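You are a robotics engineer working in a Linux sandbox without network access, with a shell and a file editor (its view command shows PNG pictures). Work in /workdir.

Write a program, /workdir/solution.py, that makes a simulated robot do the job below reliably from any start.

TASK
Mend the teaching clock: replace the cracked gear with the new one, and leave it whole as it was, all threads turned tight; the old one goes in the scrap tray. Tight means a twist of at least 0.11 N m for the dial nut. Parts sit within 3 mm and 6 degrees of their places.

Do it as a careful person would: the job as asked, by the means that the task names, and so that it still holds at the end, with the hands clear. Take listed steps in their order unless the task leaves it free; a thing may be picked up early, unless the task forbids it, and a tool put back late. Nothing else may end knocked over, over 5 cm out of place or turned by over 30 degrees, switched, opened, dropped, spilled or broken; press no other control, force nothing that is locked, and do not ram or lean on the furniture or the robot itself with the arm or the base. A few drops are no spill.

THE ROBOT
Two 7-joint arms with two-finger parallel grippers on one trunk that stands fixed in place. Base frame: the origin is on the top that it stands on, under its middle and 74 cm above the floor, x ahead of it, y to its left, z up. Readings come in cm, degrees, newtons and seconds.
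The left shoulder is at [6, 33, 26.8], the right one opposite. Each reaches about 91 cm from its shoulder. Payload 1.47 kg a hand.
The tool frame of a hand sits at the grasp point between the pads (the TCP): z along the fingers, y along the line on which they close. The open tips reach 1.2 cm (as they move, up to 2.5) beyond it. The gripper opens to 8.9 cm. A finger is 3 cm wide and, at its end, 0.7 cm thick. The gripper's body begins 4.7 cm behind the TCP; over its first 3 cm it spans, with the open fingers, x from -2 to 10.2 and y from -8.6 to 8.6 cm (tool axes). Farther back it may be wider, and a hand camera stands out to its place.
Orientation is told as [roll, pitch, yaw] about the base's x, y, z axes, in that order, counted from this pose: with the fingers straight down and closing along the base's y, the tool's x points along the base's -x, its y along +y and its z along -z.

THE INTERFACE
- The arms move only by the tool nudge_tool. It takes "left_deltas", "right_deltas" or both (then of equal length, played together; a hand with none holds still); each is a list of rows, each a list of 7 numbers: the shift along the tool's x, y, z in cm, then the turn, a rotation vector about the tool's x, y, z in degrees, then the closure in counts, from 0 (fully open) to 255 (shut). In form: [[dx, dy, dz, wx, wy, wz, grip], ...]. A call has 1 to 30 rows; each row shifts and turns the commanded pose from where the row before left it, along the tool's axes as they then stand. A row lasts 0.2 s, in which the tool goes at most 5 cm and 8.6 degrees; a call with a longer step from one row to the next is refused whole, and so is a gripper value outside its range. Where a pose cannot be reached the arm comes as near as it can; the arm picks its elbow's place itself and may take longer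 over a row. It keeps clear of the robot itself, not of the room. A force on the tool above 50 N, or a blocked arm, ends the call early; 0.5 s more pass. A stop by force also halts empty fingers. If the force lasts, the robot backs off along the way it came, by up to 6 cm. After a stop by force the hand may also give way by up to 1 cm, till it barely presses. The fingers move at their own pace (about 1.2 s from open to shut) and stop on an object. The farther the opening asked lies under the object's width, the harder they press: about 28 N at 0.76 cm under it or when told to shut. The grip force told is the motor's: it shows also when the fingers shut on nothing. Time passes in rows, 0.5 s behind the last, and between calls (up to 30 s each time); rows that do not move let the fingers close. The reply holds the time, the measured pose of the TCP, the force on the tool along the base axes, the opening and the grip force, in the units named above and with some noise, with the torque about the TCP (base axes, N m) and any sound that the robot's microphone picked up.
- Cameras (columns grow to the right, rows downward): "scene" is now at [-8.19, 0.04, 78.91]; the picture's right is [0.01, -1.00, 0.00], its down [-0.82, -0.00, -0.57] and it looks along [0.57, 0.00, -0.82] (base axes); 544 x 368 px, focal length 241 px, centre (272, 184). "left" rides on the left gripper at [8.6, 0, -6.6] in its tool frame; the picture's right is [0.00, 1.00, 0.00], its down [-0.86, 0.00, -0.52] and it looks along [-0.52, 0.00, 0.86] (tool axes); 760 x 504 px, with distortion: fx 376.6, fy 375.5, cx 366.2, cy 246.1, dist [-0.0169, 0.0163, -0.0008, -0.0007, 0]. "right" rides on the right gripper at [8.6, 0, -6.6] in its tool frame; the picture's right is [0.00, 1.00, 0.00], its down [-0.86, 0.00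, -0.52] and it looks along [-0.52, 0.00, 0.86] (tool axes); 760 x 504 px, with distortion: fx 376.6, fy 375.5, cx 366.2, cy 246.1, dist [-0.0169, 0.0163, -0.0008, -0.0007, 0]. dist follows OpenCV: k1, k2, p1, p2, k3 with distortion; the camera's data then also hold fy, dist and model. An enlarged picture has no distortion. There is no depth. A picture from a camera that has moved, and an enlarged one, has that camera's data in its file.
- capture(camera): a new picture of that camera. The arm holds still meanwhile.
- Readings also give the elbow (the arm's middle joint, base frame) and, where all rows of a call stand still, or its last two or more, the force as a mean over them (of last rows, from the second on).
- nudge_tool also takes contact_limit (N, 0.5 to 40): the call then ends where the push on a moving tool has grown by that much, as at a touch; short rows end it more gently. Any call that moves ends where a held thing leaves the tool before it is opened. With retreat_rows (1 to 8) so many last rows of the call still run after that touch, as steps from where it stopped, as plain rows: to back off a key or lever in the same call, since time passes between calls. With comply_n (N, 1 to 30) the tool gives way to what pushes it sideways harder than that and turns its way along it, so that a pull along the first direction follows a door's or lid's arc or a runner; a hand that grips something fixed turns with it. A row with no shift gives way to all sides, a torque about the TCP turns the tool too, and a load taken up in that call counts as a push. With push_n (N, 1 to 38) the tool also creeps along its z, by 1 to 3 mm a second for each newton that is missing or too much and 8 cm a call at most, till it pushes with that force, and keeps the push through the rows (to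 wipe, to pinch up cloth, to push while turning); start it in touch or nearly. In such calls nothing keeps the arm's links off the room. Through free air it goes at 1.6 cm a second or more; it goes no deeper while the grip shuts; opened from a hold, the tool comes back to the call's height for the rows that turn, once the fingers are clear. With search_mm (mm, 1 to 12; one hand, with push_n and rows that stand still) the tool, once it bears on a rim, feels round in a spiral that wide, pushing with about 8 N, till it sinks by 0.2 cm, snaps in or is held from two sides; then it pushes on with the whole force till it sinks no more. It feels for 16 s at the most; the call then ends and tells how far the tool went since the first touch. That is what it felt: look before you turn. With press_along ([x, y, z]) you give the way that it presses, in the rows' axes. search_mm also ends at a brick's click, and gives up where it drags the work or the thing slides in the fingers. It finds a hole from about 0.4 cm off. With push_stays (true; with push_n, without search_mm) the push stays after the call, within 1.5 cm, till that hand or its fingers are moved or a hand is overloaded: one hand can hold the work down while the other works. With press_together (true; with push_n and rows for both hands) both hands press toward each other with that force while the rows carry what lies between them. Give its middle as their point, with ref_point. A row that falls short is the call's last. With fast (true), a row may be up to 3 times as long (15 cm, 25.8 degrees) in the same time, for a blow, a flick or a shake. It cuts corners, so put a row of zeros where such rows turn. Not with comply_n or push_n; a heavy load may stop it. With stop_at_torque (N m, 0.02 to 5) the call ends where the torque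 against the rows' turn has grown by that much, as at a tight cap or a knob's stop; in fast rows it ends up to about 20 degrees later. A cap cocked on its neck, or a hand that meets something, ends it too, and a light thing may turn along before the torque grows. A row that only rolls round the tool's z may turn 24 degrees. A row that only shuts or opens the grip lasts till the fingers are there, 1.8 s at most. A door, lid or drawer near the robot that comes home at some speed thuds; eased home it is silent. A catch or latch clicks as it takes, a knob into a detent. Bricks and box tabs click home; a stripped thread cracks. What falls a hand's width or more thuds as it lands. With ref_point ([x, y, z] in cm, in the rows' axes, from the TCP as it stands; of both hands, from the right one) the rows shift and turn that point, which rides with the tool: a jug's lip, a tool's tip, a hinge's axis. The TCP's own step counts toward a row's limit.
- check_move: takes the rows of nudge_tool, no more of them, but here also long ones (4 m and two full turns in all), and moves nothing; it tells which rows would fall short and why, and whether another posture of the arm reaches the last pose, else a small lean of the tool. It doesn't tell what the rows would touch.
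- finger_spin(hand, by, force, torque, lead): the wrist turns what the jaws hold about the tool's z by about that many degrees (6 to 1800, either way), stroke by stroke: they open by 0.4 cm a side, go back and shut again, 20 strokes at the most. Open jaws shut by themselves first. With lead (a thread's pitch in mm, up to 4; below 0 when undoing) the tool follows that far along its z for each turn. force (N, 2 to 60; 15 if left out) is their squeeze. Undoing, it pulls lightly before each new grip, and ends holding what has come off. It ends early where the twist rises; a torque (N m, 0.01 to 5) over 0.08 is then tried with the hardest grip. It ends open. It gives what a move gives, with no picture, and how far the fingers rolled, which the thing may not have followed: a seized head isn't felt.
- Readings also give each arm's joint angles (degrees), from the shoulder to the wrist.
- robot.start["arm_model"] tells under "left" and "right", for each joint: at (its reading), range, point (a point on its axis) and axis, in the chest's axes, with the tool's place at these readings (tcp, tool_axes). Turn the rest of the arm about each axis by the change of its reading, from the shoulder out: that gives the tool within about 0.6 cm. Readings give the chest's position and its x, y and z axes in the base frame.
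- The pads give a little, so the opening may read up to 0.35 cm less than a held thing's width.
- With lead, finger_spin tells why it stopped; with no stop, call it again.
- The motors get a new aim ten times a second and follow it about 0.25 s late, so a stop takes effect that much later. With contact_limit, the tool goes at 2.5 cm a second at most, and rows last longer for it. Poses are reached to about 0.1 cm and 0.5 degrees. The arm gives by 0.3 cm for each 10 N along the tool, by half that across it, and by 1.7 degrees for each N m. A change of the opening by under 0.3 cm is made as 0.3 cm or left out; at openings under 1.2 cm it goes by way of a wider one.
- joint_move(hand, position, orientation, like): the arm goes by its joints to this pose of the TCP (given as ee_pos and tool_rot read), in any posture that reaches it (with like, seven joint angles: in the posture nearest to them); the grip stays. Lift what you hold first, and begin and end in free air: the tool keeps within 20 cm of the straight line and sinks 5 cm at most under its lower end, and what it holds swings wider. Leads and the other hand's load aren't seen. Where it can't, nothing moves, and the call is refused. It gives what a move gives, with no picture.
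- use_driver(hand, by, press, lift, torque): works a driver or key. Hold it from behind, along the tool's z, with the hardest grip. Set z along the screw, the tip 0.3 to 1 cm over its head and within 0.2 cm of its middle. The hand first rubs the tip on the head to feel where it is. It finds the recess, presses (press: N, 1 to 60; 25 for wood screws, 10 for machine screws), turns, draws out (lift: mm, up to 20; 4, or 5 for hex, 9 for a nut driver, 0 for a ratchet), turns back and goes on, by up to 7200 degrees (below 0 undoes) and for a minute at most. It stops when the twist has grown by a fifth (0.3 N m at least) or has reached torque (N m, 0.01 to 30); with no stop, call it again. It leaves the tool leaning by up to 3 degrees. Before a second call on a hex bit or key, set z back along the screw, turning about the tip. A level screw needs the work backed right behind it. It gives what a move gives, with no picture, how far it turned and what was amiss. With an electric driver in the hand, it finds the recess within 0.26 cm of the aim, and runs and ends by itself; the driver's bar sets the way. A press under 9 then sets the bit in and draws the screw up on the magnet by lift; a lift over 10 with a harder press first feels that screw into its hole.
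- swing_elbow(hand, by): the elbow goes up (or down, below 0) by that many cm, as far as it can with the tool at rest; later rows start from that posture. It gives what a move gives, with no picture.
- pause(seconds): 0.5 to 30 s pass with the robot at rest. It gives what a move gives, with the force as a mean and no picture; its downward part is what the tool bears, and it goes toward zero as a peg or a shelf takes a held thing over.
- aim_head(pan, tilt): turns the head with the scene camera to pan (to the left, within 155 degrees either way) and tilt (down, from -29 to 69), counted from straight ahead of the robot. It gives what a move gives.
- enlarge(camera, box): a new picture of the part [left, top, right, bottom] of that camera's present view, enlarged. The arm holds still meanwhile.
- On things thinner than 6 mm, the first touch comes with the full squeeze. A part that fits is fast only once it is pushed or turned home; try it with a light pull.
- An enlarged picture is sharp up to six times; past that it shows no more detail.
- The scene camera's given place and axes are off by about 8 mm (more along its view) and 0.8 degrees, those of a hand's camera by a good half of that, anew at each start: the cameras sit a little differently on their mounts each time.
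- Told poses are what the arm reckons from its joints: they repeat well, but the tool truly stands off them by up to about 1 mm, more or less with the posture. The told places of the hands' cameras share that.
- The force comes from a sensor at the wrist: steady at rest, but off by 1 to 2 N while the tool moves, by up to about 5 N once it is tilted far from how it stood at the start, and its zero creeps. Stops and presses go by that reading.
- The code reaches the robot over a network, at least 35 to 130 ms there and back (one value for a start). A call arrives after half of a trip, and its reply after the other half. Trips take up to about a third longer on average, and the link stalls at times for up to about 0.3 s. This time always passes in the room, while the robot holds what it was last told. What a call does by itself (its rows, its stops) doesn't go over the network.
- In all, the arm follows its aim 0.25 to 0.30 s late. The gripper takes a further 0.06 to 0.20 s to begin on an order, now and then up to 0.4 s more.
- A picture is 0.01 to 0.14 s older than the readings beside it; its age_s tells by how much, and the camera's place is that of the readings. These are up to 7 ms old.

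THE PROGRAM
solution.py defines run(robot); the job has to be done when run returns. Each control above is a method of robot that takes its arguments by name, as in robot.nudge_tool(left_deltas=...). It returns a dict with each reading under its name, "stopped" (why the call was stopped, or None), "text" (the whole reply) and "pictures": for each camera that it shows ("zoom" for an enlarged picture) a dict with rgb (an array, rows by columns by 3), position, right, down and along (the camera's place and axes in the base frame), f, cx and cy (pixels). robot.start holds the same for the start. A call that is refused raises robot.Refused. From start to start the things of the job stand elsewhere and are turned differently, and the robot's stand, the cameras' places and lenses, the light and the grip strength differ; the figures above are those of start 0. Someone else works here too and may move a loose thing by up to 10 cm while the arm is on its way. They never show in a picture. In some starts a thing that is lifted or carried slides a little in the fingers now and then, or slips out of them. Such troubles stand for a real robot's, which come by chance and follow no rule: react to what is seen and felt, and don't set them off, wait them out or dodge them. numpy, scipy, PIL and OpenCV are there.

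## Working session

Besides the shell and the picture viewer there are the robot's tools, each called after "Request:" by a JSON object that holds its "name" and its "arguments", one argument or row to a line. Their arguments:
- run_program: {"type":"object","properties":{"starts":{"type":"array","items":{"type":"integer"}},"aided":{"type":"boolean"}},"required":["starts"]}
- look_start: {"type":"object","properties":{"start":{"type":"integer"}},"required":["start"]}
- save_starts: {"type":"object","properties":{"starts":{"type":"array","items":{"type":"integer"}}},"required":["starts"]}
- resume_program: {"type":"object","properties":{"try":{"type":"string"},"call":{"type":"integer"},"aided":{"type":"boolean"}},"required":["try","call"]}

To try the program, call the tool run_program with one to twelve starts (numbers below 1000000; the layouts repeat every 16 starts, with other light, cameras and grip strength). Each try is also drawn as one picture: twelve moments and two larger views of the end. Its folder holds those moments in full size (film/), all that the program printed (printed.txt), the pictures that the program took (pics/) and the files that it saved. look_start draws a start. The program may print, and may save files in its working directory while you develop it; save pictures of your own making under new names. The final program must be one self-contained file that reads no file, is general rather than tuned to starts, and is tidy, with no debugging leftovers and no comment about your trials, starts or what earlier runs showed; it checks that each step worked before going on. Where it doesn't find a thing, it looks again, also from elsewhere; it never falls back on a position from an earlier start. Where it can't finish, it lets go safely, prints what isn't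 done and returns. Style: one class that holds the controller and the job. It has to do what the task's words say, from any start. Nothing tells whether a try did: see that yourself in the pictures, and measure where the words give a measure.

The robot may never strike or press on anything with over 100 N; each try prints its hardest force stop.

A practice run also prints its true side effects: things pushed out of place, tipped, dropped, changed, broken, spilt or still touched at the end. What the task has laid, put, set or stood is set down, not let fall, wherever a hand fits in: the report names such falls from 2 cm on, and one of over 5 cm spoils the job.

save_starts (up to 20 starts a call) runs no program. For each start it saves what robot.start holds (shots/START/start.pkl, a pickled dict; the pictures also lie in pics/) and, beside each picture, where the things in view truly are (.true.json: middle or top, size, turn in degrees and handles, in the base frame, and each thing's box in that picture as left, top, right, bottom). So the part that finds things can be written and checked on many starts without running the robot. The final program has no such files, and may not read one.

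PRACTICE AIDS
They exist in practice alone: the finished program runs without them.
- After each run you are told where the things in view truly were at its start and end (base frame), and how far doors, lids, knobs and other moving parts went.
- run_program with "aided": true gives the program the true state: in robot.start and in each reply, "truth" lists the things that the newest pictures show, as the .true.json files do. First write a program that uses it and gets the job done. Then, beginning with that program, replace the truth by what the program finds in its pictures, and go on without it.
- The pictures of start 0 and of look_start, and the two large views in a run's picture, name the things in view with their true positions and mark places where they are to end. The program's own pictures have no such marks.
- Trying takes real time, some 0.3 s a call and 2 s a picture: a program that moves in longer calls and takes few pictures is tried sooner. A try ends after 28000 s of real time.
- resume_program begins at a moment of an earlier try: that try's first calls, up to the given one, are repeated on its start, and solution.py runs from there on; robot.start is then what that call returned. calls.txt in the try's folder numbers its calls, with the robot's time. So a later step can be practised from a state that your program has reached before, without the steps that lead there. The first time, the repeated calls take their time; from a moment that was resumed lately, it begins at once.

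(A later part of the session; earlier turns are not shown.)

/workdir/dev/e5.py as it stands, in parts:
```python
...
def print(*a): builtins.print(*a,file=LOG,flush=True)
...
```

```bash
cd /workdir; cat > dev/short.py <<'E'
import sys,re
for l in sys.stdin:
    l=l.rstrip()
    l=re.sub(r'stop stopped in row (\d+).*force on the tool changed.*',r'CONTACT\1',l); l=re.sub(r'stop stopped in row (\d+).*torque grew.*',r'TORQUE\1',l); l=l.replace('stop None','')
    m=re.match(r'(.*) t ([\d.]+) \[(.*?)\] \[(.*?)\] F \[(.*?)\] M \[(.*?)\] op (\S+) (\S+) ?(.*)',l)
    if m:
        l=f"{m[1]} z{m[3].split(', ')[2]} y{m[4].split(', ')[2]} F{m[5].replace(' ','')} Mz{m[6].split(', ')[2]} o{m[7]} {m[9][:60]}"
    print(re.sub(r'\s+',' ',l))
E
for s in 1 2 3 8 12 6 4; do echo "== $s"; python3 dev/short.py < runs/010_start$s/log.txt > /tmp/l$s; grep -E "^ ?(insert|search)" /tmp/l$s | sed -E 's/ z\S+ y\S+//; s/ Mz\S+ o\S+//' | tr '\n' '|'; echo; sed -n '/^nut touch/,$p' /tmp/l$s | grep -E "^ ?(nut|screw|pull|regrip)" | sed -E 's/ y\S+//' | tr '\n' '|'; echo; grep tighten /tmp/l$s | sed -E 's/.*Mz(\S+).*/\1/' | tr '\n' ' '; echo; grep -i -E "sound|crack[^e]|click" /tmp/l$s; tail -1 /tmp/l$s; done
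```

```text
== 1
 insert 1.57 F0.6,0.2,0.8 CONTACT7| insert 1.57 F0.3,0.1,0.3 CONTACT4| search 0.73 F0.6,0.1,1.2 stop stopped in row 3 (right hand): it sank and bears again,| insert 0.73 F0.3,0.0,1.6 CONTACT4| search 0.13 F0.4,0.0,-0.1 stop stopped in row 3 (right hand): it sank and bears again,| insert -0.11 F0.0,0.0,0.8 CONTACT3| insert 3.17 F-0.5,0.0,-0.2 CONTACT15| insert 3.12 F0.1,0.1,-0.4 CONTACT3| search -0.08 F0.3,0.0,0.8 stop stopped in row 3 (right hand): it sank and bears again,| insert -0.08 F0.0,-0.2,0.6 CONTACT2| insert 2.07 F-0.3,-0.6,0.3 CONTACT7| insert 2.07 F-0.1,-0.4,0.3 CONTACT4| search -0.15 F0.0,0.0,1.6 stop stopped in row 3 (right hand): it sank and bears again,| insert -0.14 F0.0,0.0,1.2 CONTACT2|
nut touch z10.89 F-1.3,-0.1,0.4 Mz0.03 o2.8 CONTACT7|nut press z10.89 F-3.6,-1.0,3.0 Mz0.02 o2.8 |screw 0 z10.77 F-0.8,0.2,0.0 Mz0.01 o2.8 | pull z10.77 F1.7,1.9,-6.2 Mz0.0 o2.8 |screw 1 z10.73 F-0.5,1.0,-0.3 Mz0.02 o2.6 | pull z10.73 F2.7,2.4,-6.2 Mz0.0 o2.6 |screw 2 z10.73 F-0.2,0.8,-0.2 Mz0.02 o2.8 |screw 3 z10.67 F0.1,3.3,-0.1 Mz0.04 o2.6 |screw 4 z10.66 F-0.1,0.4,0.3 Mz0.02 o2.8 |screw 5 z10.72 F0.5,0.5,0.2 Mz0.02 o2.6 |screw 6 z10.87 F0.2,-0.4,0.2 Mz0.0 o0.0 |screw 7 z10.85 F0.5,-0.1,0.0 Mz0.02 o0.0 stop stopped in row 3 (right hand): the held thing left the |regrip z10.87 F0.0,-0.1,0.5 Mz0.01 o0.0 |
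0.0 0.01 0.01 0.02 0.01 0.01 0.01 0.02 0.01 0.0 0.01 0.01 0.01 0.01 0.02 0.02 0.01 0.01 0.01 0.01 0.02 0.01 0.0 0.01 0.02 0.02 0.01 0.01 0.01 0.01 0.01 0.0 0.0 0.01 0.02 0.02 0.01 0.0 0.01 0.01 0.01 0.02 0.02 0.01 0.01 0.01 0.01 0.01 0.01 0.01 0.01 0.02 0.01 0.01 0.0 0.01 0.01 0.01 0.01 0.02 
wall 3080.1456871032715
== 2
 insert 1.59 F-0.6,0.0,0.2 CONTACT5| insert 1.58 F-0.6,0.3,0.5 CONTACT3| search 0.04 F-0.6,-0.3,0.7 stop stopped in row 3 (right hand): it sank and bears again,| insert 0.04 F-0.6,-0.1,0.3 CONTACT3| insert 0.36 F-0.8,-0.1,-0.3 | insert 0.05 F-0.6,-0.3,0.5 CONTACT5| insert 2.28 F-0.5,0.0,0.4 CONTACT7| insert 2.28 F-0.7,-0.3,0.5 CONTACT3| search -0.06 F-0.6,0.0,1.3 stop stopped in row 3 (right hand): it sank and bears again,| insert -0.06 F-0.6,-0.2,1.1 CONTACT2|
nut touch z11.04 F-1.3,-0.7,-0.4 Mz0.0 o2.81 CONTACT6|nut press z10.96 F-0.9,0.1,-0.4 Mz-0.01 o2.81 |screw 0 z10.78 F-3.3,0.6,-2.0 Mz0.02 o2.81 | pull z10.78 F-0.9,1.6,-10.1 Mz-0.03 o2.81 |screw 1 z10.76 F-0.5,0.9,0.0 Mz-0.01 o2.59 | pull z10.76 F1.6,0.8,-2.8 Mz-0.02 o2.59 |screw 2 z10.6 F-1.8,0.0,0.2 Mz0.02 o2.81 |screw 3 z10.49 F-1.9,0.0,0.1 Mz0.0 o2.59 |screw 4 z10.35 F-1.3,-0.2,0.3 Mz0.03 o2.81 |screw 5 z10.2 F-1.1,-0.7,0.1 Mz0.02 o2.59 |screw 6 z10.11 F-2.6,-0.2,2.5 Mz0.03 o2.81 |screw 7 z10.01 F1.2,0.8,0.1 Mz-0.1 o2.59 TORQUE7|regrip z9.97 F0.2,0.0,0.0 Mz0.03 o2.68 |
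0.15 0.16 0.19 0.2 0.19 0.19 0.2 0.42 0.38 0.35 0.33 0.25 0.25 0.24 0.21 0.18 0.18 0.12 0.1 0.08 0.05 0.03 -0.01 -0.07 -0.03 0.12 0.34 0.5 0.48 0.43 0.39 0.32 0.34 0.32 0.29 0.25 0.23 0.21 0.18 0.15 0.13 0.1 0.07 0.03 -0.03 -0.06 -0.1 0.03 0.27 0.45 0.5 0.43 0.42 0.4 0.35 0.33 0.32 0.28 0.23 0.23 
wall 2664.410309314728
== 3
 insert 1.61 F-0.5,0.5,0.8 CONTACT6| insert 1.63 F-0.6,0.2,0.4 CONTACT4| search -0.04 F-0.7,-0.2,1.2 stop stopped in row 3 (right hand): it sank and bears again,| insert -0.04 F-0.6,0.0,0.6 CONTACT2| insert 4.35 F-0.3,0.5,0.6 CONTACT7| insert 4.35 F-0.4,0.4,0.5 CONTACT4| search -0.09 F-0.5,-0.1,0.6 stop stopped in row 3 (right hand): it sank and bears again,| insert -0.09 F-0.2,0.1,0.6 CONTACT2| insert 2.00 F-0.2,-0.8,-0.6 CONTACT8| insert 1.02 F0.1,-0.8,0.1 CONTACT9| search -0.14 F0.1,-0.4,1.1 stop stopped in row 3 (right hand): it sank and bears again,| insert -0.14 F0.4,0.0,0.4 CONTACT2|
nut touch z11.27 F-0.8,0.1,-0.3 Mz0.01 o2.59 CONTACT4|nut press z11.27 F-4.0,-1.9,2.6 Mz0.0 o2.59 |screw 0 z11.16 F-0.3,-3.0,0.8 Mz0.01 o2.59 | pull z11.16 F1.8,-1.2,-6.9 Mz-0.02 o2.59 |screw 1 z11.06 F0.5,0.6,-0.4 Mz0.02 o2.8 | pull z11.06 F2.6,3.1,-6.6 Mz0.01 o2.8 |screw 2 z11.33 F-0.3,0.0,0.7 Mz0.01 o0.0 stop stopped in row 5 (right hand): the held thing left the |regrip z11.34 F-0.2,0.3,0.1 Mz0.01 o0.0 |
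0.01 0.0 0.0 0.01 0.0 0.0 0.0 0.0 0.0 0.0 0.01 0.0 0.0 0.0 0.0 -0.01 -0.01 0.0 0.0 -0.01 0.01 0.01 0.0 0.0 0.01 0.0 0.0 0.01 0.01 0.0 0.01 0.01 0.01 0.01 0.02 0.01 0.01 0.0 0.0 0.0 0.01 0.0 -0.01 0.0 0.01 0.0 0.0 0.0 0.01 0.0 0.01 0.0 0.0 0.01 0.01 0.02 0.0 0.0 0.01 -0.01 
wall 2445.7013733386993
== 8
 insert 1.36 F-1.1,0.2,0.2 CONTACT7| insert 1.35 F-1.3,0.1,0.3 CONTACT3| search 0.71 F-0.4,0.0,1.6 stop stopped in row 3 (left hand): it sank and bears again, | insert 0.68 F-0.5,0.6,0.7 CONTACT4| search -0.20 F-0.4,0.4,0.4 stop stopped in row 3 (left hand): it sank and bears again, | insert -0.21 F-1.2,0.8,2.2 | insert 0.37 F0.0,0.2,-0.4 | insert -0.09 F0.2,0.1,0.2 CONTACT5| insert -0.18 F0.0,0.2,0.5 CONTACT21|
nut touch z11.29 F0.1,-0.1,-0.3 Mz0.01 o2.58 CONTACT5|nut press z11.18 F0.0,0.3,-0.7 Mz0.02 o2.58 |screw 0 z11.04 F0.3,1.7,-3.4 Mz0.04 o2.58 | pull z11.04 F1.8,-0.4,-8.1 Mz-0.01 o2.58 |screw 1 z11.01 F0.1,1.1,0.0 Mz0.01 o2.79 | pull z11.01 F1.6,-0.4,-3.8 Mz-0.01 o2.79 |screw 2 z10.86 F0.4,1.1,-0.1 Mz0.02 o2.58 |screw 3 z10.7 F0.3,1.6,-0.1 Mz0.0 o2.79 |screw 4 z10.57 F-0.3,0.5,-0.4 Mz0.02 o2.58 |screw 5 z10.44 F-0.5,1.0,-0.3 Mz0.02 o2.79 |screw 6 z10.3 F0.0,1.7,-0.3 Mz0.03 o2.58 |screw 7 z10.27 F0.0,-0.6,-0.3 Mz-0.01 o2.72 TORQUE9|regrip z10.25 F0.1,-1.3,0.0 Mz0.08 o2.58 |
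0.09 0.09 0.12 0.14 0.16 0.17 0.19 0.21 0.22 0.21 0.21 0.45 0.52 0.44 0.41 0.41 0.39 0.35 0.33 0.31 0.27 0.25 0.22 0.2 0.16 0.11 0.1 0.07 0.04 0.02 -0.05 -0.06 0.16 0.34 0.51 0.5 0.45 0.4 0.39 0.34 0.34 0.3 0.3 0.26 0.24 0.2 0.19 0.13 0.11 0.08 0.06 0.0 -0.07 -0.08 0.06 0.24 0.44 0.49 0.43 0.38 
wall 2700.591637134552
== 12
 insert 0.10 F-0.1,-0.2,0.6 CONTACT16| insert 4.39 F0.5,-0.9,0.6 CONTACT7| insert 4.43 F0.7,-0.5,0.0 CONTACT3| search 0.08 F-0.3,0.5,0.9 stop stopped in row 3 (right hand): it sank and bears again,| insert 0.08 F0.0,0.4,0.3 CONTACT3| insert 2.18 F0.0,0.3,0.2 CONTACT7| insert 2.18 F-0.1,0.2,0.3 CONTACT2| search -0.11 F-0.1,0.0,1.4 stop stopped in row 3 (right hand): it sank and bears again,| insert -0.11 F0.1,0.1,0.9 CONTACT2|
nut touch z10.88 F1.6,0.9,-2.3 Mz-0.02 o2.6 CONTACT9|nut press z10.88 F-0.1,-2.1,0.8 Mz0.0 o2.6 |screw 0 z10.77 F0.9,1.5,-2.3 Mz0.0 o2.6 | pull z10.77 F2.2,2.9,-7.0 Mz-0.03 o2.6 |screw 1 z10.69 F1.3,1.7,-2.7 Mz-0.01 o2.79 | pull z10.78 F-0.1,0.6,-8.1 Mz0.0 o2.79 |screw 2 z10.75 F-1.7,3.4,0.0 Mz0.01 o2.6 |screw 3 z10.7 F-0.8,3.0,-0.1 Mz0.01 o2.79 |screw 4 z10.75 F0.6,1.9,-0.2 Mz-0.03 o2.6 |screw 5 z11.03 F-0.1,0.3,0.9 Mz-0.01 o0.0 stop stopped in row 4 (right hand): the held thing left the |regrip z11.03 F0.4,0.2,0.4 Mz-0.01 o0.0 |
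-0.01 -0.01 -0.01 -0.01 -0.01 -0.01 -0.01 0.0 -0.01 -0.01 -0.01 -0.01 -0.01 -0.01 -0.01 -0.01 -0.01 0.0 -0.01 -0.01 0.0 0.0 -0.01 -0.01 -0.01 -0.01 -0.01 -0.01 -0.01 -0.01 -0.01 -0.01 -0.01 -0.01 0.0 -0.01 0.0 -0.01 -0.01 -0.01 -0.01 -0.01 -0.02 -0.01 -0.01 -0.01 -0.01 -0.01 -0.01 -0.01 -0.01 -0.01 -0.01 -0.01 -0.01 -0.01 -0.01 -0.01 -0.01 -0.01 
wall 2695.4794392585754
== 6
 insert 0.01 F0.0,0.0,0.3 CONTACT16| insert 3.89 F0.5,0.5,-0.5 CONTACT9| insert 3.84 F-0.1,-0.1,-0.7 CONTACT4| search 0.92 F-0.3,0.2,0.4 stop stopped in row 3 (right hand): it sank and bears again,| insert 0.92 F0.2,0.3,0.3 CONTACT4| search 0.95 F-0.5,0.1,0.8 stop stopped in row 3 (right hand): it sank and bears again,| insert 0.95 F-0.1,0.1,0.3 CONTACT3| search 0.94 F0.0,0.3,0.2 stop stopped in row 3 (right hand): it sank and bears again,| insert -0.01 F-0.1,0.1,0.7 CONTACT20|
nut touch z10.89 F-0.1,0.1,-0.3 Mz-0.01 o2.76 CONTACT7|nut press z10.89 F-1.8,-3.3,2.8 Mz-0.01 o2.76 |screw 0 z10.88 F0.0,0.5,0.0 Mz-0.01 o2.76 TORQUE3|regrip z10.85 F1.8,0.6,0.0 Mz-0.01 o2.6 |
0.02 0.02 0.02 0.01 0.02 0.0 0.01 0.02 0.02 0.01 0.02 0.01 0.01 0.01 0.02 0.01 0.01 0.01 0.01 0.02 0.02 0.02 0.02 0.01 0.01 0.03 0.01 0.02 0.01 0.01 0.02 0.02 0.02 0.03 0.02 0.02 0.02 0.02 0.01 0.02 0.02 0.02 0.02 0.02 0.01 0.02 0.02 0.01 0.02 0.02 0.02 0.03 0.01 0.03 0.02 0.02 0.02 0.03 0.02 0.02 
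wall 2309.7653300762177
== 4
 insert 1.57 F-0.3,0.4,0.5 CONTACT6| insert 1.59 F-0.1,0.0,0.3 CONTACT3| search -0.07 F-0.3,0.0,0.8 stop stopped in row 3 (right hand): it sank and bears again,| insert -0.07 F-0.2,0.1,0.5 CONTACT2| insert 4.37 F-0.4,-0.2,0.6 CONTACT7| insert 4.37 F0.1,0.1,0.6 CONTACT3| search -0.02 F-0.1,0.0,0.9 stop stopped in row 3 (right hand): it sank and bears again,| insert -0.02 F-0.3,0.0,0.5 CONTACT2| insert 2.38 F-0.3,-0.1,0.5 CONTACT6| insert 2.36 F0.3,0.1,0.3 CONTACT3| search 0.07 F-0.4,-0.3,1.2 stop stopped in row 3 (right hand): it sank and bears again,| insert 0.07 F-0.3,-0.4,0.7 CONTACT3|
nut touch z11.07 F-0.8,-0.2,0.3 Mz0.0 o2.77 CONTACT7|nut press z11.07 F-1.2,-0.3,2.4 Mz0.0 o2.77 |screw 0 z10.76 F-4.1,-0.1,-0.4 Mz0.03 o2.72 | pull z10.77 F0.0,1.3,-10.2 Mz-0.02 o2.72 |screw 1 z10.71 F-2.3,-1.3,0.1 Mz0.01 o2.6 | pull z10.71 F-1.1,0.9,-5.7 Mz-0.03 o2.6 |screw 2 z10.61 F-1.3,1.9,-0.1 Mz-0.02 o2.8 |screw 3 z10.54 F-3.2,-0.8,1.2 Mz0.02 o2.6 |screw 4 z10.37 F-0.9,2.7,0.1 Mz0.04 o2.8 |screw 5 z10.25 F-3.2,0.4,1.1 Mz0.03 o2.6 |screw 6 z10.12 F-1.3,2.0,0.1 Mz0.03 o2.8 |screw 7 z10.08 F2.3,0.9,0.0 Mz-0.13 o2.6 TORQUE7|regrip z10.07 F1.9,-0.8,-0.1 Mz0.03 o2.69 |
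0.15 0.18 0.18 0.2 
wall 2424.375693321228
```

```bash
cd /workdir/dev; cat > u.py <<'E'
import numpy as np, cv2, pickle, json, glob
from scipy.spatial.transform import Rotation as Rot
np.set_printoptions(precision=3, suppress=True, linewidth=160)
def Rz(a): return Rot.from_euler('z',a,degrees=True).as_matrix()
def proj(p,P):
    R=np.array([p['right'],p['down'],p['along']]); q=(np.asarray(P)-p['position'])@R.T
    x=q[...,0]/q[...,2];y=q[...,1]/q[...,2]
    if 'dist' in p:
        k1,k2,p1,p2,k3=p['dist'];r2=x*x+y*y;g=1+k1*r2+k2*r2*r2+k3*r2**3
        x,y=x*g+2*p1*x*y+p2*(r2+2*x*x),y*g+p1*(r2+2*y*y)+2*p2*x*y
    return np.stack([p['f']*x+p['cx'],p.get('fy',p['f'])*y+p['cy']],-1)
def rect(p,c,yaw,z,half,s):
    n=int(2*half*s); g=(np.arange(n)-(n-1)/2)/s; X,Y=np.meshgrid(g,-g)
    P=np.stack([X,Y,np.full_like(X,z)],-1)@Rz(yaw).T+[c[0],c[1],0]
    uv=proj(p,P).astype(np.float32); return cv2.remap(p['rgb'],uv[...,0],uv[...,1],cv2.INTER_CUBIC)
def save(n,im): cv2.imwrite('/workdir/pics/'+n,np.ascontiguousarray(im[...,::-1]))
def tile(ims,cols,scale=1):
    ims=[cv2.resize(i,None,fx=scale,fy=scale,interpolation=cv2.INTER_AREA) for i in ims]
    h=max(i.shape[0] for i in ims);w=max(i.shape[1] for i in ims)
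    W=np.zeros((h*((len(ims)+cols-1)//cols),w*cols,3),np.uint8)
    for k,i in enumerate(ims): W[h*(k//cols):h*(k//cols)+i.shape[0],w*(k%cols):w*(k%cols)+i.shape[1]]=i if i.ndim==3 else i[...,None]
    return W
def load(run): return pickle.load(open(f'/workdir/runs/{run}/log.pkl','rb'))
def true(s): return {t['name']:t for t in json.load(open(f'/workdir/shots/{s}/pics/000_scene.true.json'))['things'] if 'centre' in t}
E
python3 -c "
from u import *
L=load('010_start2'); print([(i,l[0],l[1][0]) for i,l in enumerate(L)])
save('a.png',tile([rect(L[1][2],[51.1,-21.6],-1,2.8,12.5,36),rect(L[0][2],[51.1,-21.6],-1,.8,33,13.6)],2))
for s in (0,1,3,8): 
    p=load('010_start%d'%s)[1][2]; print({k:v for k,v in p.items() if k in ('f','fy','cx','cy','dist')})
import pickle
for s in (0,1,2,3,16,17): 
  for c in ('scene','left','right'):
    p=pickle.load(open('../shots/%d/start.pkl'%s,'rb'))['pictures'][c]; print(s,c,{k:v for k,v in p.items() if k in ('f','fy','cx','cy','dist')},p['rgb'].shape)
"
```

```text
[(0, 'high', 'r'), (1, 'cal', 'r'), (2, 'cal', 'r'), (3, 'cal', 'r'), (4, 'cal', 'r'), (5, 'at nut', 'r'), (6, 'at nut', 'z'), (7, 'nut off', 'r'), (8, 'nut off', 'z'), (9, 'lift nut', 'r'), (10, 'lift nut', 'z'), (11, 'put dial nut', 'r'), (12, 'high minute hand', 'r'), (13, 'pre minute hand', 'r'), (14, 'pre minute hand', 'z'), (15, 'grip minute hand', 'r'), (16, 'grip minute hand', 'z'), (17, 'lift minute hand', 'r'), (18, 'lift minute hand', 'z'), (19, 'put minute hand', 'r'), (20, 'high hour hand', 'r'), (21, 'pre hour hand', 'r'), (22, 'pre hour hand', 'z'), (23, 'grip hour hand', 'r'), (24, 'grip hour hand', 'z'), (25, 'lift hour hand', 'r'), (26, 'lift hour hand', 'z'), (27, 'put hour hand', 'r'), (28, 'high cracked gear', 'r'), (29, 'pre cracked gear', 'r'), (30, 'pre cracked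 gear', 'z'), (31, 'grip cracked gear', 'r'), (32, 'grip cracked gear', 'z'), (33, 'lift cracked gear', 'r'), (34, 'lift cracked gear', 'z'), (35, 'put cracked gear', 'r'), (36, 'high new gear', 'r'), (37, 'pre new gear', 'r'), (38, 'pre new gear', 'z'), (39, 'grip new gear', 'r'), (40, 'grip new gear', 'z'), (41, 'lift new gear', 'r'), (42, 'lift new gear', 'z'), (43, 'over new gear', 'r'), (44, 'over new gear', 'z'), (45, 'seated new gear', 'r'), (46, 'seated new gear', 'z'), (47, 'left new gear', 'r'), (48, 'left new gear', 'z'), (49, 'high hour hand', 'r'), (50, 'pre hour hand', 'r'), (51, 'pre hour hand', 'z'), (52, 'grip hour hand', 'r'), (53, 'grip hour hand', 'z'), (54, 'lift hour hand', 'r'), (55, 'lift hour hand', 'z'), (56, 'over hour hand', 'r'), (57, 'over hour hand', 'z'), (58, 'seated hour hand', 'r'), (59, 'seated hour hand', 'z'), (60, 'left hour hand', 'r'), (61, 'left hour hand', 'z'), (62, 'high minute hand', 'r'), (63, 'pre minute hand', 'r'), (64, 'pre minute hand', 'z'), (65, 'grip minute hand', 'r'), (66, 'grip minute hand', 'z'), (67, 'lift minute hand', 'r'), (68, 'lift minute hand', 'z'), (69, 'over minute hand', 'r'), (70, 'over minute hand', 'z'), (71, 'seated minute hand', 'r'), (72, 'seated minute hand', 'z'), (73, 'left minute hand', 'r'), (74, 'left minute hand', 'z'), (75, 'high dial nut', 'r'), (76, 'pre dial nut', 'r'), (77, 'pre dial nut', 'z'), (78, 'grip dial nut', 'r'), (79, 'grip dial nut', 'z'), (80, 'lift dial nut', 'r'), (81, 'lift dial nut', 'z'), (82, 'over nut', 'r'), (83, 'over nut', 'z'), (84, 'nut touch', 'r'), (85, 'nut touch', 'z'), (86, 'screw', 'r'), (87, 'screw', 'r'), (88, 'screw', 'r'), (89, 'screw', 'r'), (90, 'screw', 'r'), (91, 'screw', 'r'), (92, 'screw', 'r'), (93, 'stop', 'r'), (94, 'stop', 'z'), (95, 'tight',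 'r'), (96, 'tight', 'z'), (97, 'left dial nut', 'r'), (98, 'left dial nut', 'z'), (99, 'end', 'r'), (100, 'end', 'z')]
{'f': 376.6, 'cx': 366.2, 'cy': 246.1, 'fy': 375.5, 'dist': array([-0.017,  0.016, -0.001, -0.001,  0.   ])}
{'f': 376.6, 'cx': 366.2, 'cy': 246.1, 'fy': 375.5, 'dist': array([-0.017,  0.016, -0.001, -0.001,  0.   ])}
{'f': 376.6, 'cx': 366.2, 'cy': 246.1, 'fy': 375.5, 'dist': array([-0.017,  0.016, -0.001, -0.001,  0.   ])}
{'f': 376.6, 'cx': 366.2, 'cy': 246.1, 'fy': 375.5, 'dist': array([-0.017,  0.016, -0.001, -0.001,  0.   ])}
0 scene {'f': 240.8, 'cx': 272.0, 'cy': 184.0} (368, 544, 3)
0 left {'f': 376.6, 'cx': 366.2, 'cy': 246.1, 'fy': 375.5, 'dist': array([-0.017,  0.016, -0.001, -0.001,  0.   ])} (504, 760, 3)
0 right {'f': 376.6, 'cx': 366.2, 'cy': 246.1, 'fy': 375.5, 'dist': array([-0.017,  0.016, -0.001, -0.001,  0.   ])} (504, 760, 3)
1 scene {'f': 207.3, 'cx': 272.0, 'cy': 184.0} (368, 544, 3)
1 left {'f': 376.6, 'cx': 366.2, 'cy': 246.1, 'fy': 375.5, 'dist': array([-0.017,  0.016, -0.001, -0.001,  0.   ])} (504, 760, 3)
1 right {'f': 376.6, 'cx': 366.2, 'cy': 246.1, 'fy': 375.5, 'dist': array([-0.017,  0.016, -0.001, -0.001,  0.   ])} (504, 760, 3)
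2 scene {'f': 244.0, 'cx': 272.0, 'cy': 184.0} (368, 544, 3)
2 left {'f': 376.6, 'cx': 366.2, 'cy': 246.1, 'fy': 375.5, 'dist': array([-0.017,  0.016, -0.001, -0.001,  0.   ])} (504, 760, 3)
2 right {'f': 376.6, 'cx': 366.2, 'cy': 246.1, 'fy': 375.5, 'dist': array([-0.017,  0.016, -0.001, -0.001,  0.   ])} (504, 760, 3)
3 scene {'f': 278.6, 'cx': 272.0, 'cy': 184.0} (368, 544, 3)
3 left {'f': 376.6, 'cx': 366.2, 'cy': 246.1, 'fy': 375.5, 'dist': array([-0.017,  0.016, -0.001, -0.001,  0.   ])} (504, 760, 3)
3 right {'f': 376.6, 'cx': 366.2, 'cy': 246.1, 'fy': 375.5, 'dist': array([-0.017,  0.016, -0.001, -0.001,  0.   ])} (504, 760, 3)
16 scene {'f': 254.4, 'cx': 272.0, 'cy': 184.0} (368, 544, 3)
16 left {'f': 376.6, 'cx': 366.2, 'cy': 246.1, 'fy': 375.5, 'dist': array([-0.017,  0.016, -0.001, -0.001,  0.   ])} (504, 760, 3)
16 right {'f': 376.6, 'cx': 366.2, 'cy': 246.1, 'fy': 375.5, 'dist': array([-0.017,  0.016, -0.001, -0.001,  0.   ])} (504, 760, 3)
17 scene {'f': 231.3, 'cx': 272.0, 'cy': 184.0} (368, 544, 3)
17 left {'f': 376.6, 'cx': 366.2, 'cy': 246.1, 'fy': 375.5, 'dist': array([-0.017,  0.016, -0.001, -0.001,  0.   ])} (504, 760, 3)
17 right {'f': 376.6, 'cx': 366.2, 'cy': 246.1, 'fy': 375.5, 'dist': array([-0.017,  0.016, -0.001, -0.001,  0.   ])} (504, 760, 3)
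```

View /workdir/pics/a.png

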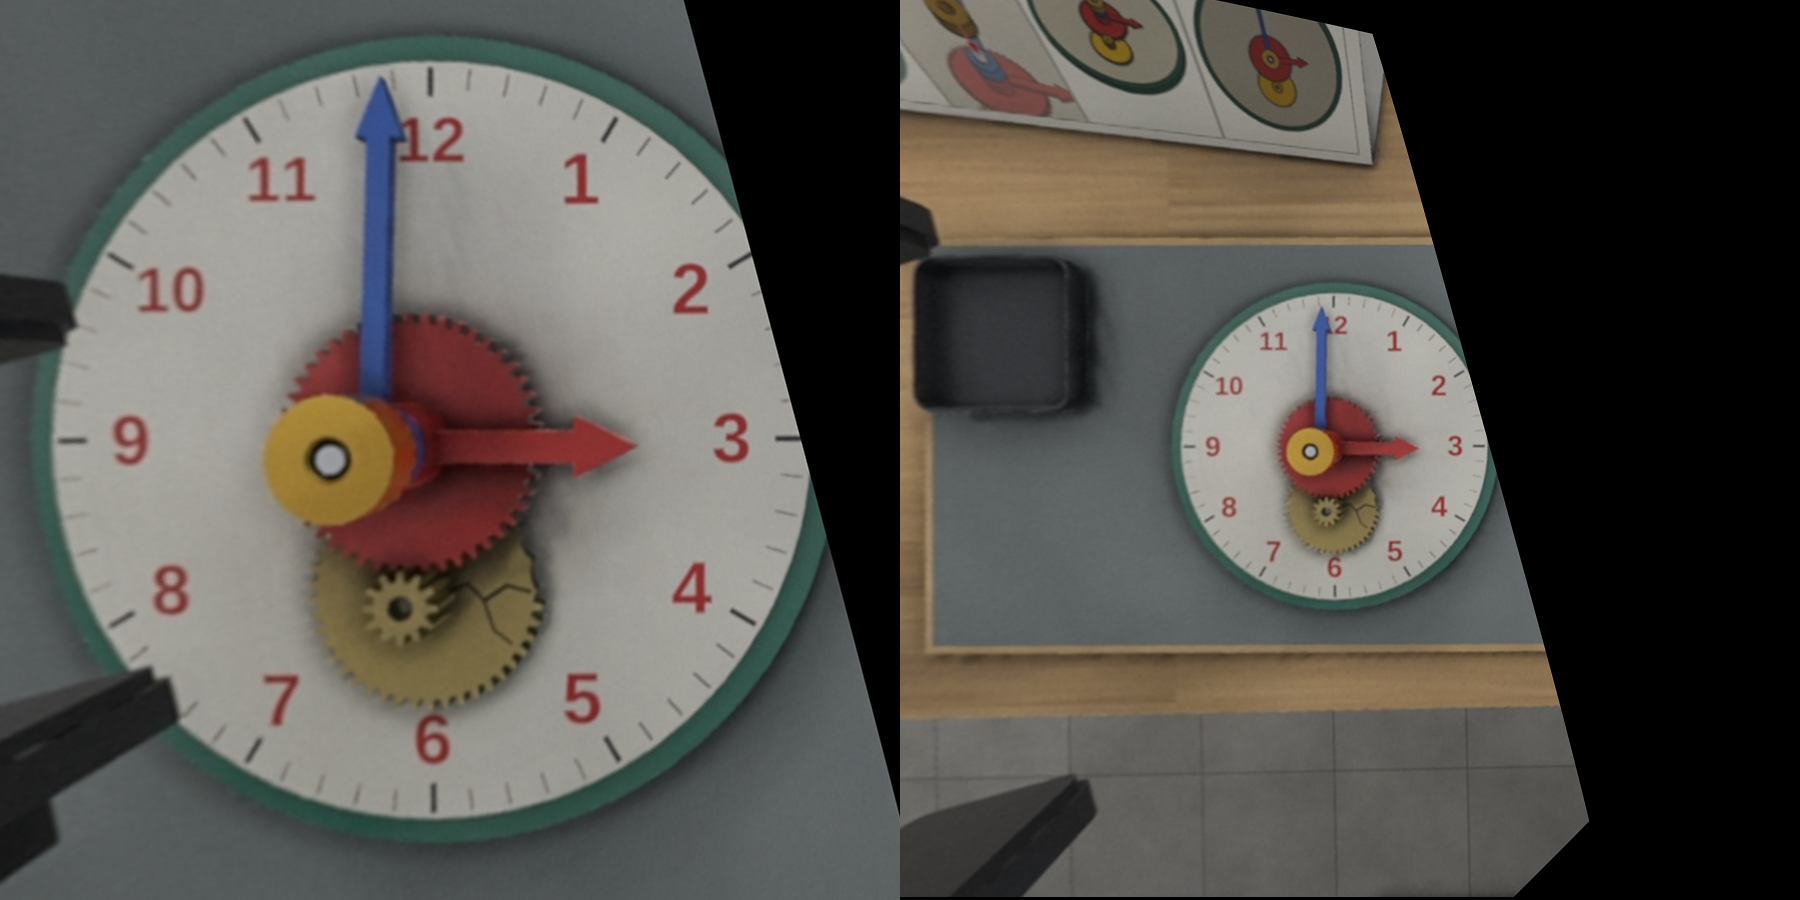

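```bash
cd /workdir; ls; ls dev runs; cat dev/lib0.py dev/kin.py dev/u.py
```

```text
dev
pics
runs
shots
solution.py
start0
dev:
e1.py
e2.py
e3.py
e4.py
e5.py
kin.py
lib0.py
mont.py
short.py
u.py

runs:
002_start9
003_start11
004_start2
006_start2
007_start2
008_start2
009_start1
009_start12
009_start5
009_start8
010_start0
010_start1
010_start12
010_start2
010_start3
010_start4
010_start6
010_start8
import numpy as np, pickle, time
from scipy.spatial.transform import Rotation as Rot
np.set_printoptions(precision=3, suppress=True, linewidth=160)
R0=np.diag([-1.,1.,-1.])
def rpy2R(r): return Rot.from_euler('xyz',r,degrees=True).as_matrix()@R0
def R2rpy(R): return Rot.from_matrix(R@R0).as_euler('xyz',degrees=True)
def Rz(a): return Rot.from_euler('z',a,degrees=True).as_matrix()
def down(yaw,pitch=0): return Rz(yaw)@Rot.from_euler('y',pitch,degrees=True).as_matrix()@R0
class B:
    def __init__(s,robot,hand):
        s.r=robot; s.h=hand; s.last=robot.start; s.grip=0; s.truth={}; s.upd(robot.start); s.log=[]
    def upd(s,r):
        if s.h+'_ee_pos' in r: s.last=r
        for t in r.get('truth',[]) or []:
            if 'centre' in t: s.truth[t['name']]=t
        return r
    def pose(s): return np.array(s.last[s.h+'_ee_pos'],float), rpy2R(s.last[s.h+'_tool_rot'])
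    def show(s,tag=''):
        l=s.last;h=s.h
        print(tag,'t',l['t'],l[h+'_ee_pos'],l[h+'_tool_rot'],'F',l[h+'_wrist_force'],'M',l[h+'_moment'],'op',l[h+'_opening'],l[h+'_grip_force'],'stop',l['stopped'])
    def rows(s,p,R,step=3.,ang=7.,p0=None,Ra=None):
        if p0 is None: p0,Ra=s.pose()
        rv=Rot.from_matrix(Ra.T@R).as_rotvec(degrees=True)
        n=int(max(1,np.ceil(np.linalg.norm(p-p0)/step),np.ceil(np.linalg.norm(rv)/ang)))
        out=[];Rc=Ra
        for i in range(n):
            out.append([*(Rc.T@(p-p0)/n),*(rv/n),s.grip]); Rc=Rc@Rot.from_rotvec(rv/n,degrees=True).as_matrix()
        return [[float(x) for x in r] for r in out]
    def nudge(s,rows,**k): return s.upd(s.r.nudge_tool(**{s.h+'_deltas':rows},**k))
    def go(s,p,R=None,step=3.,ang=7.,**k):
        if R is None: R=s.pose()[1]
        rows=s.rows(np.array(p,float),R,step,ang)
        for i in range(0,len(rows),30):
            r=s.nudge(rows[i:i+30],**k)
            if r['stopped']: break
        return r
    def setgrip(s,g):
        s.grip=g; return s.nudge([[0,0,0,0,0,0,g]])
    def cap(s,cam=None,tag=''):
        cam=cam or s.h
        r=s.upd(s.r.capture(camera=cam)); p=r['pictures'][cam]; s.log.append((tag,cam,p,s.pose(),r.get('truth'))); return p
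    def zoom(s,box,cam=None,tag=''):
        r=s.upd(s.r.enlarge(camera=cam or s.h,box=[int(x) for x in box])); p=r['pictures']['zoom']; s.log.append((tag,'zoom',p,s.pose(),r.get('truth'))); return p
    def campix(s,P):
        p,R=s.pose(); q=R.T@(np.array(P)-p)-np.array([8.6,0,-6.6])
        a=np.array([-.516,0,.8565]);d=np.array([-.8565,0,-.516])
        return np.array([366+376.6*q[1]/(q@a),246+376*(q@d)/(q@a)]),q@a
    def zoomat(s,P,half,tag=''):
        c,z=s.campix(P); w=376*half/z; h=w*504/760
        c=np.clip(c,[w,h],[760-w,504-h])
        return s.zoom([c[0]-w,c[1]-h,c[0]+w,c[1]+h],tag=tag)
    def view(s,P,yaw,elev,dist):
        # camera looks at P from distance dist, elevation elev, heading yaw
        R=down(yaw,-(58.94-elev))
        a=R@np.array([-.516,0,.8565])
        p=np.array(P)-a*dist-R@np.array([8.6,0,-6.6])
        return p,R
    def save(s,n='log.pkl'): pickle.dump(s.log,open(n,'wb'))
class Kin:
    def __init__(s,m,chest):
        s.at=np.array(m['at']); s.rng=np.array(m['range']); s.pt=np.array(m['point'])+chest; s.ax=np.array(m['axis']); s.ax/=np.linalg.norm(s.ax,axis=1)[:,None]
        s.tcp=np.array(m['tcp'])+chest; s.R=np.array(m['tool_axes']).T
    def fk(s,q):
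        R=np.eye(3);t=np.zeros(3);P=[];A=[]
        for i in range(7):
            p=R@s.pt[i]+t;a=R@s.ax[i];P.append(p);A.append(a)
            Q=Rot.from_rotvec(a*np.radians(q[i]-s.at[i])).as_matrix()
            R=Q@R;t=Q@(t-p)+p
        return R@s.tcp+t,R@s.R,np.array(P),np.array(A)
    def ik(s,p,R):
        best=None
        for q1 in (-60,0,60):
          for q7 in (-100,0,100):
            q=np.array([q1,10,0,90,0,80,q7],float);free=[0,1,3,4,5,6]
            for it in range(60):
                x,Rx,P,A=s.fk(q)
                e=np.r_[p-x,20*Rot.from_matrix(R@Rx.T).as_rotvec()]
                if np.linalg.norm(e)<.01:break
                J=np.vstack([np.cross(A,x-P).T,20*A.T])[:,free]
                d=np.degrees(np.linalg.solve(J.T@J+np.eye(6)*1,J.T@e))
                q[free]+=d*min(1,25/np.abs(d).max()); q=np.clip(q,s.rng[:,0]+2,s.rng[:,1]-2)
            c=np.linalg.norm(e)*100+abs(q[4])+abs(q[6])*.1
            if best is None or c<best[0]: best=(c,q.copy(),np.linalg.norm(e))
        return best[1],best[2]
import numpy as np, cv2, pickle, json, glob
from scipy.spatial.transform import Rotation as Rot
np.set_printoptions(precision=3, suppress=True, linewidth=160)
def Rz(a): return Rot.from_euler('z',a,degrees=True).as_matrix()
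def proj(p,P):
    R=np.array([p['right'],p['down'],p['along']]); q=(np.asarray(P)-p['position'])@R.T
    x=q[...,0]/q[...,2];y=q[...,1]/q[...,2]
    if 'dist' in p:
        k1,k2,p1,p2,k3=p['dist'];r2=x*x+y*y;g=1+k1*r2+k2*r2*r2+k3*r2**3
        x,y=x*g+2*p1*x*y+p2*(r2+2*x*x),y*g+p1*(r2+2*y*y)+2*p2*x*y
    return np.stack([p['f']*x+p['cx'],p.get('fy',p['f'])*y+p['cy']],-1)
def rect(p,c,yaw,z,half,s):
    n=int(2*half*s); g=(np.arange(n)-(n-1)/2)/s; X,Y=np.meshgrid(g,-g)
    P=np.stack([X,Y,np.full_like(X,z)],-1)@Rz(yaw).T+[c[0],c[1],0]
    uv=proj(p,P).astype(np.float32); return cv2.remap(p['rgb'],uv[...,0],uv[...,1],cv2.INTER_CUBIC)
def save(n,im): cv2.imwrite('/workdir/pics/'+n,np.ascontiguousarray(im[...,::-1]))
def tile(ims,cols,scale=1):
    ims=[cv2.resize(i,None,fx=scale,fy=scale,interpolation=cv2.INTER_AREA) for i in ims]
    h=max(i.shape[0] for i in ims);w=max(i.shape[1] for i in ims)
    W=np.zeros((h*((len(ims)+cols-1)//cols),w*cols,3),np.uint8)
    for k,i in enumerate(ims): W[h*(k//cols):h*(k//cols)+i.shape[0],w*(k%cols):w*(k%cols)+i.shape[1]]=i if i.ndim==3 else i[...,None]
    return W
def load(run): return pickle.load(open(f'/workdir/runs/{run}/log.pkl','rb'))
def true(s): return {t['name']:t for t in json.load(open(f'/workdir/shots/{s}/pics/000_scene.true.json'))['things'] if 'centre' in t}
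```

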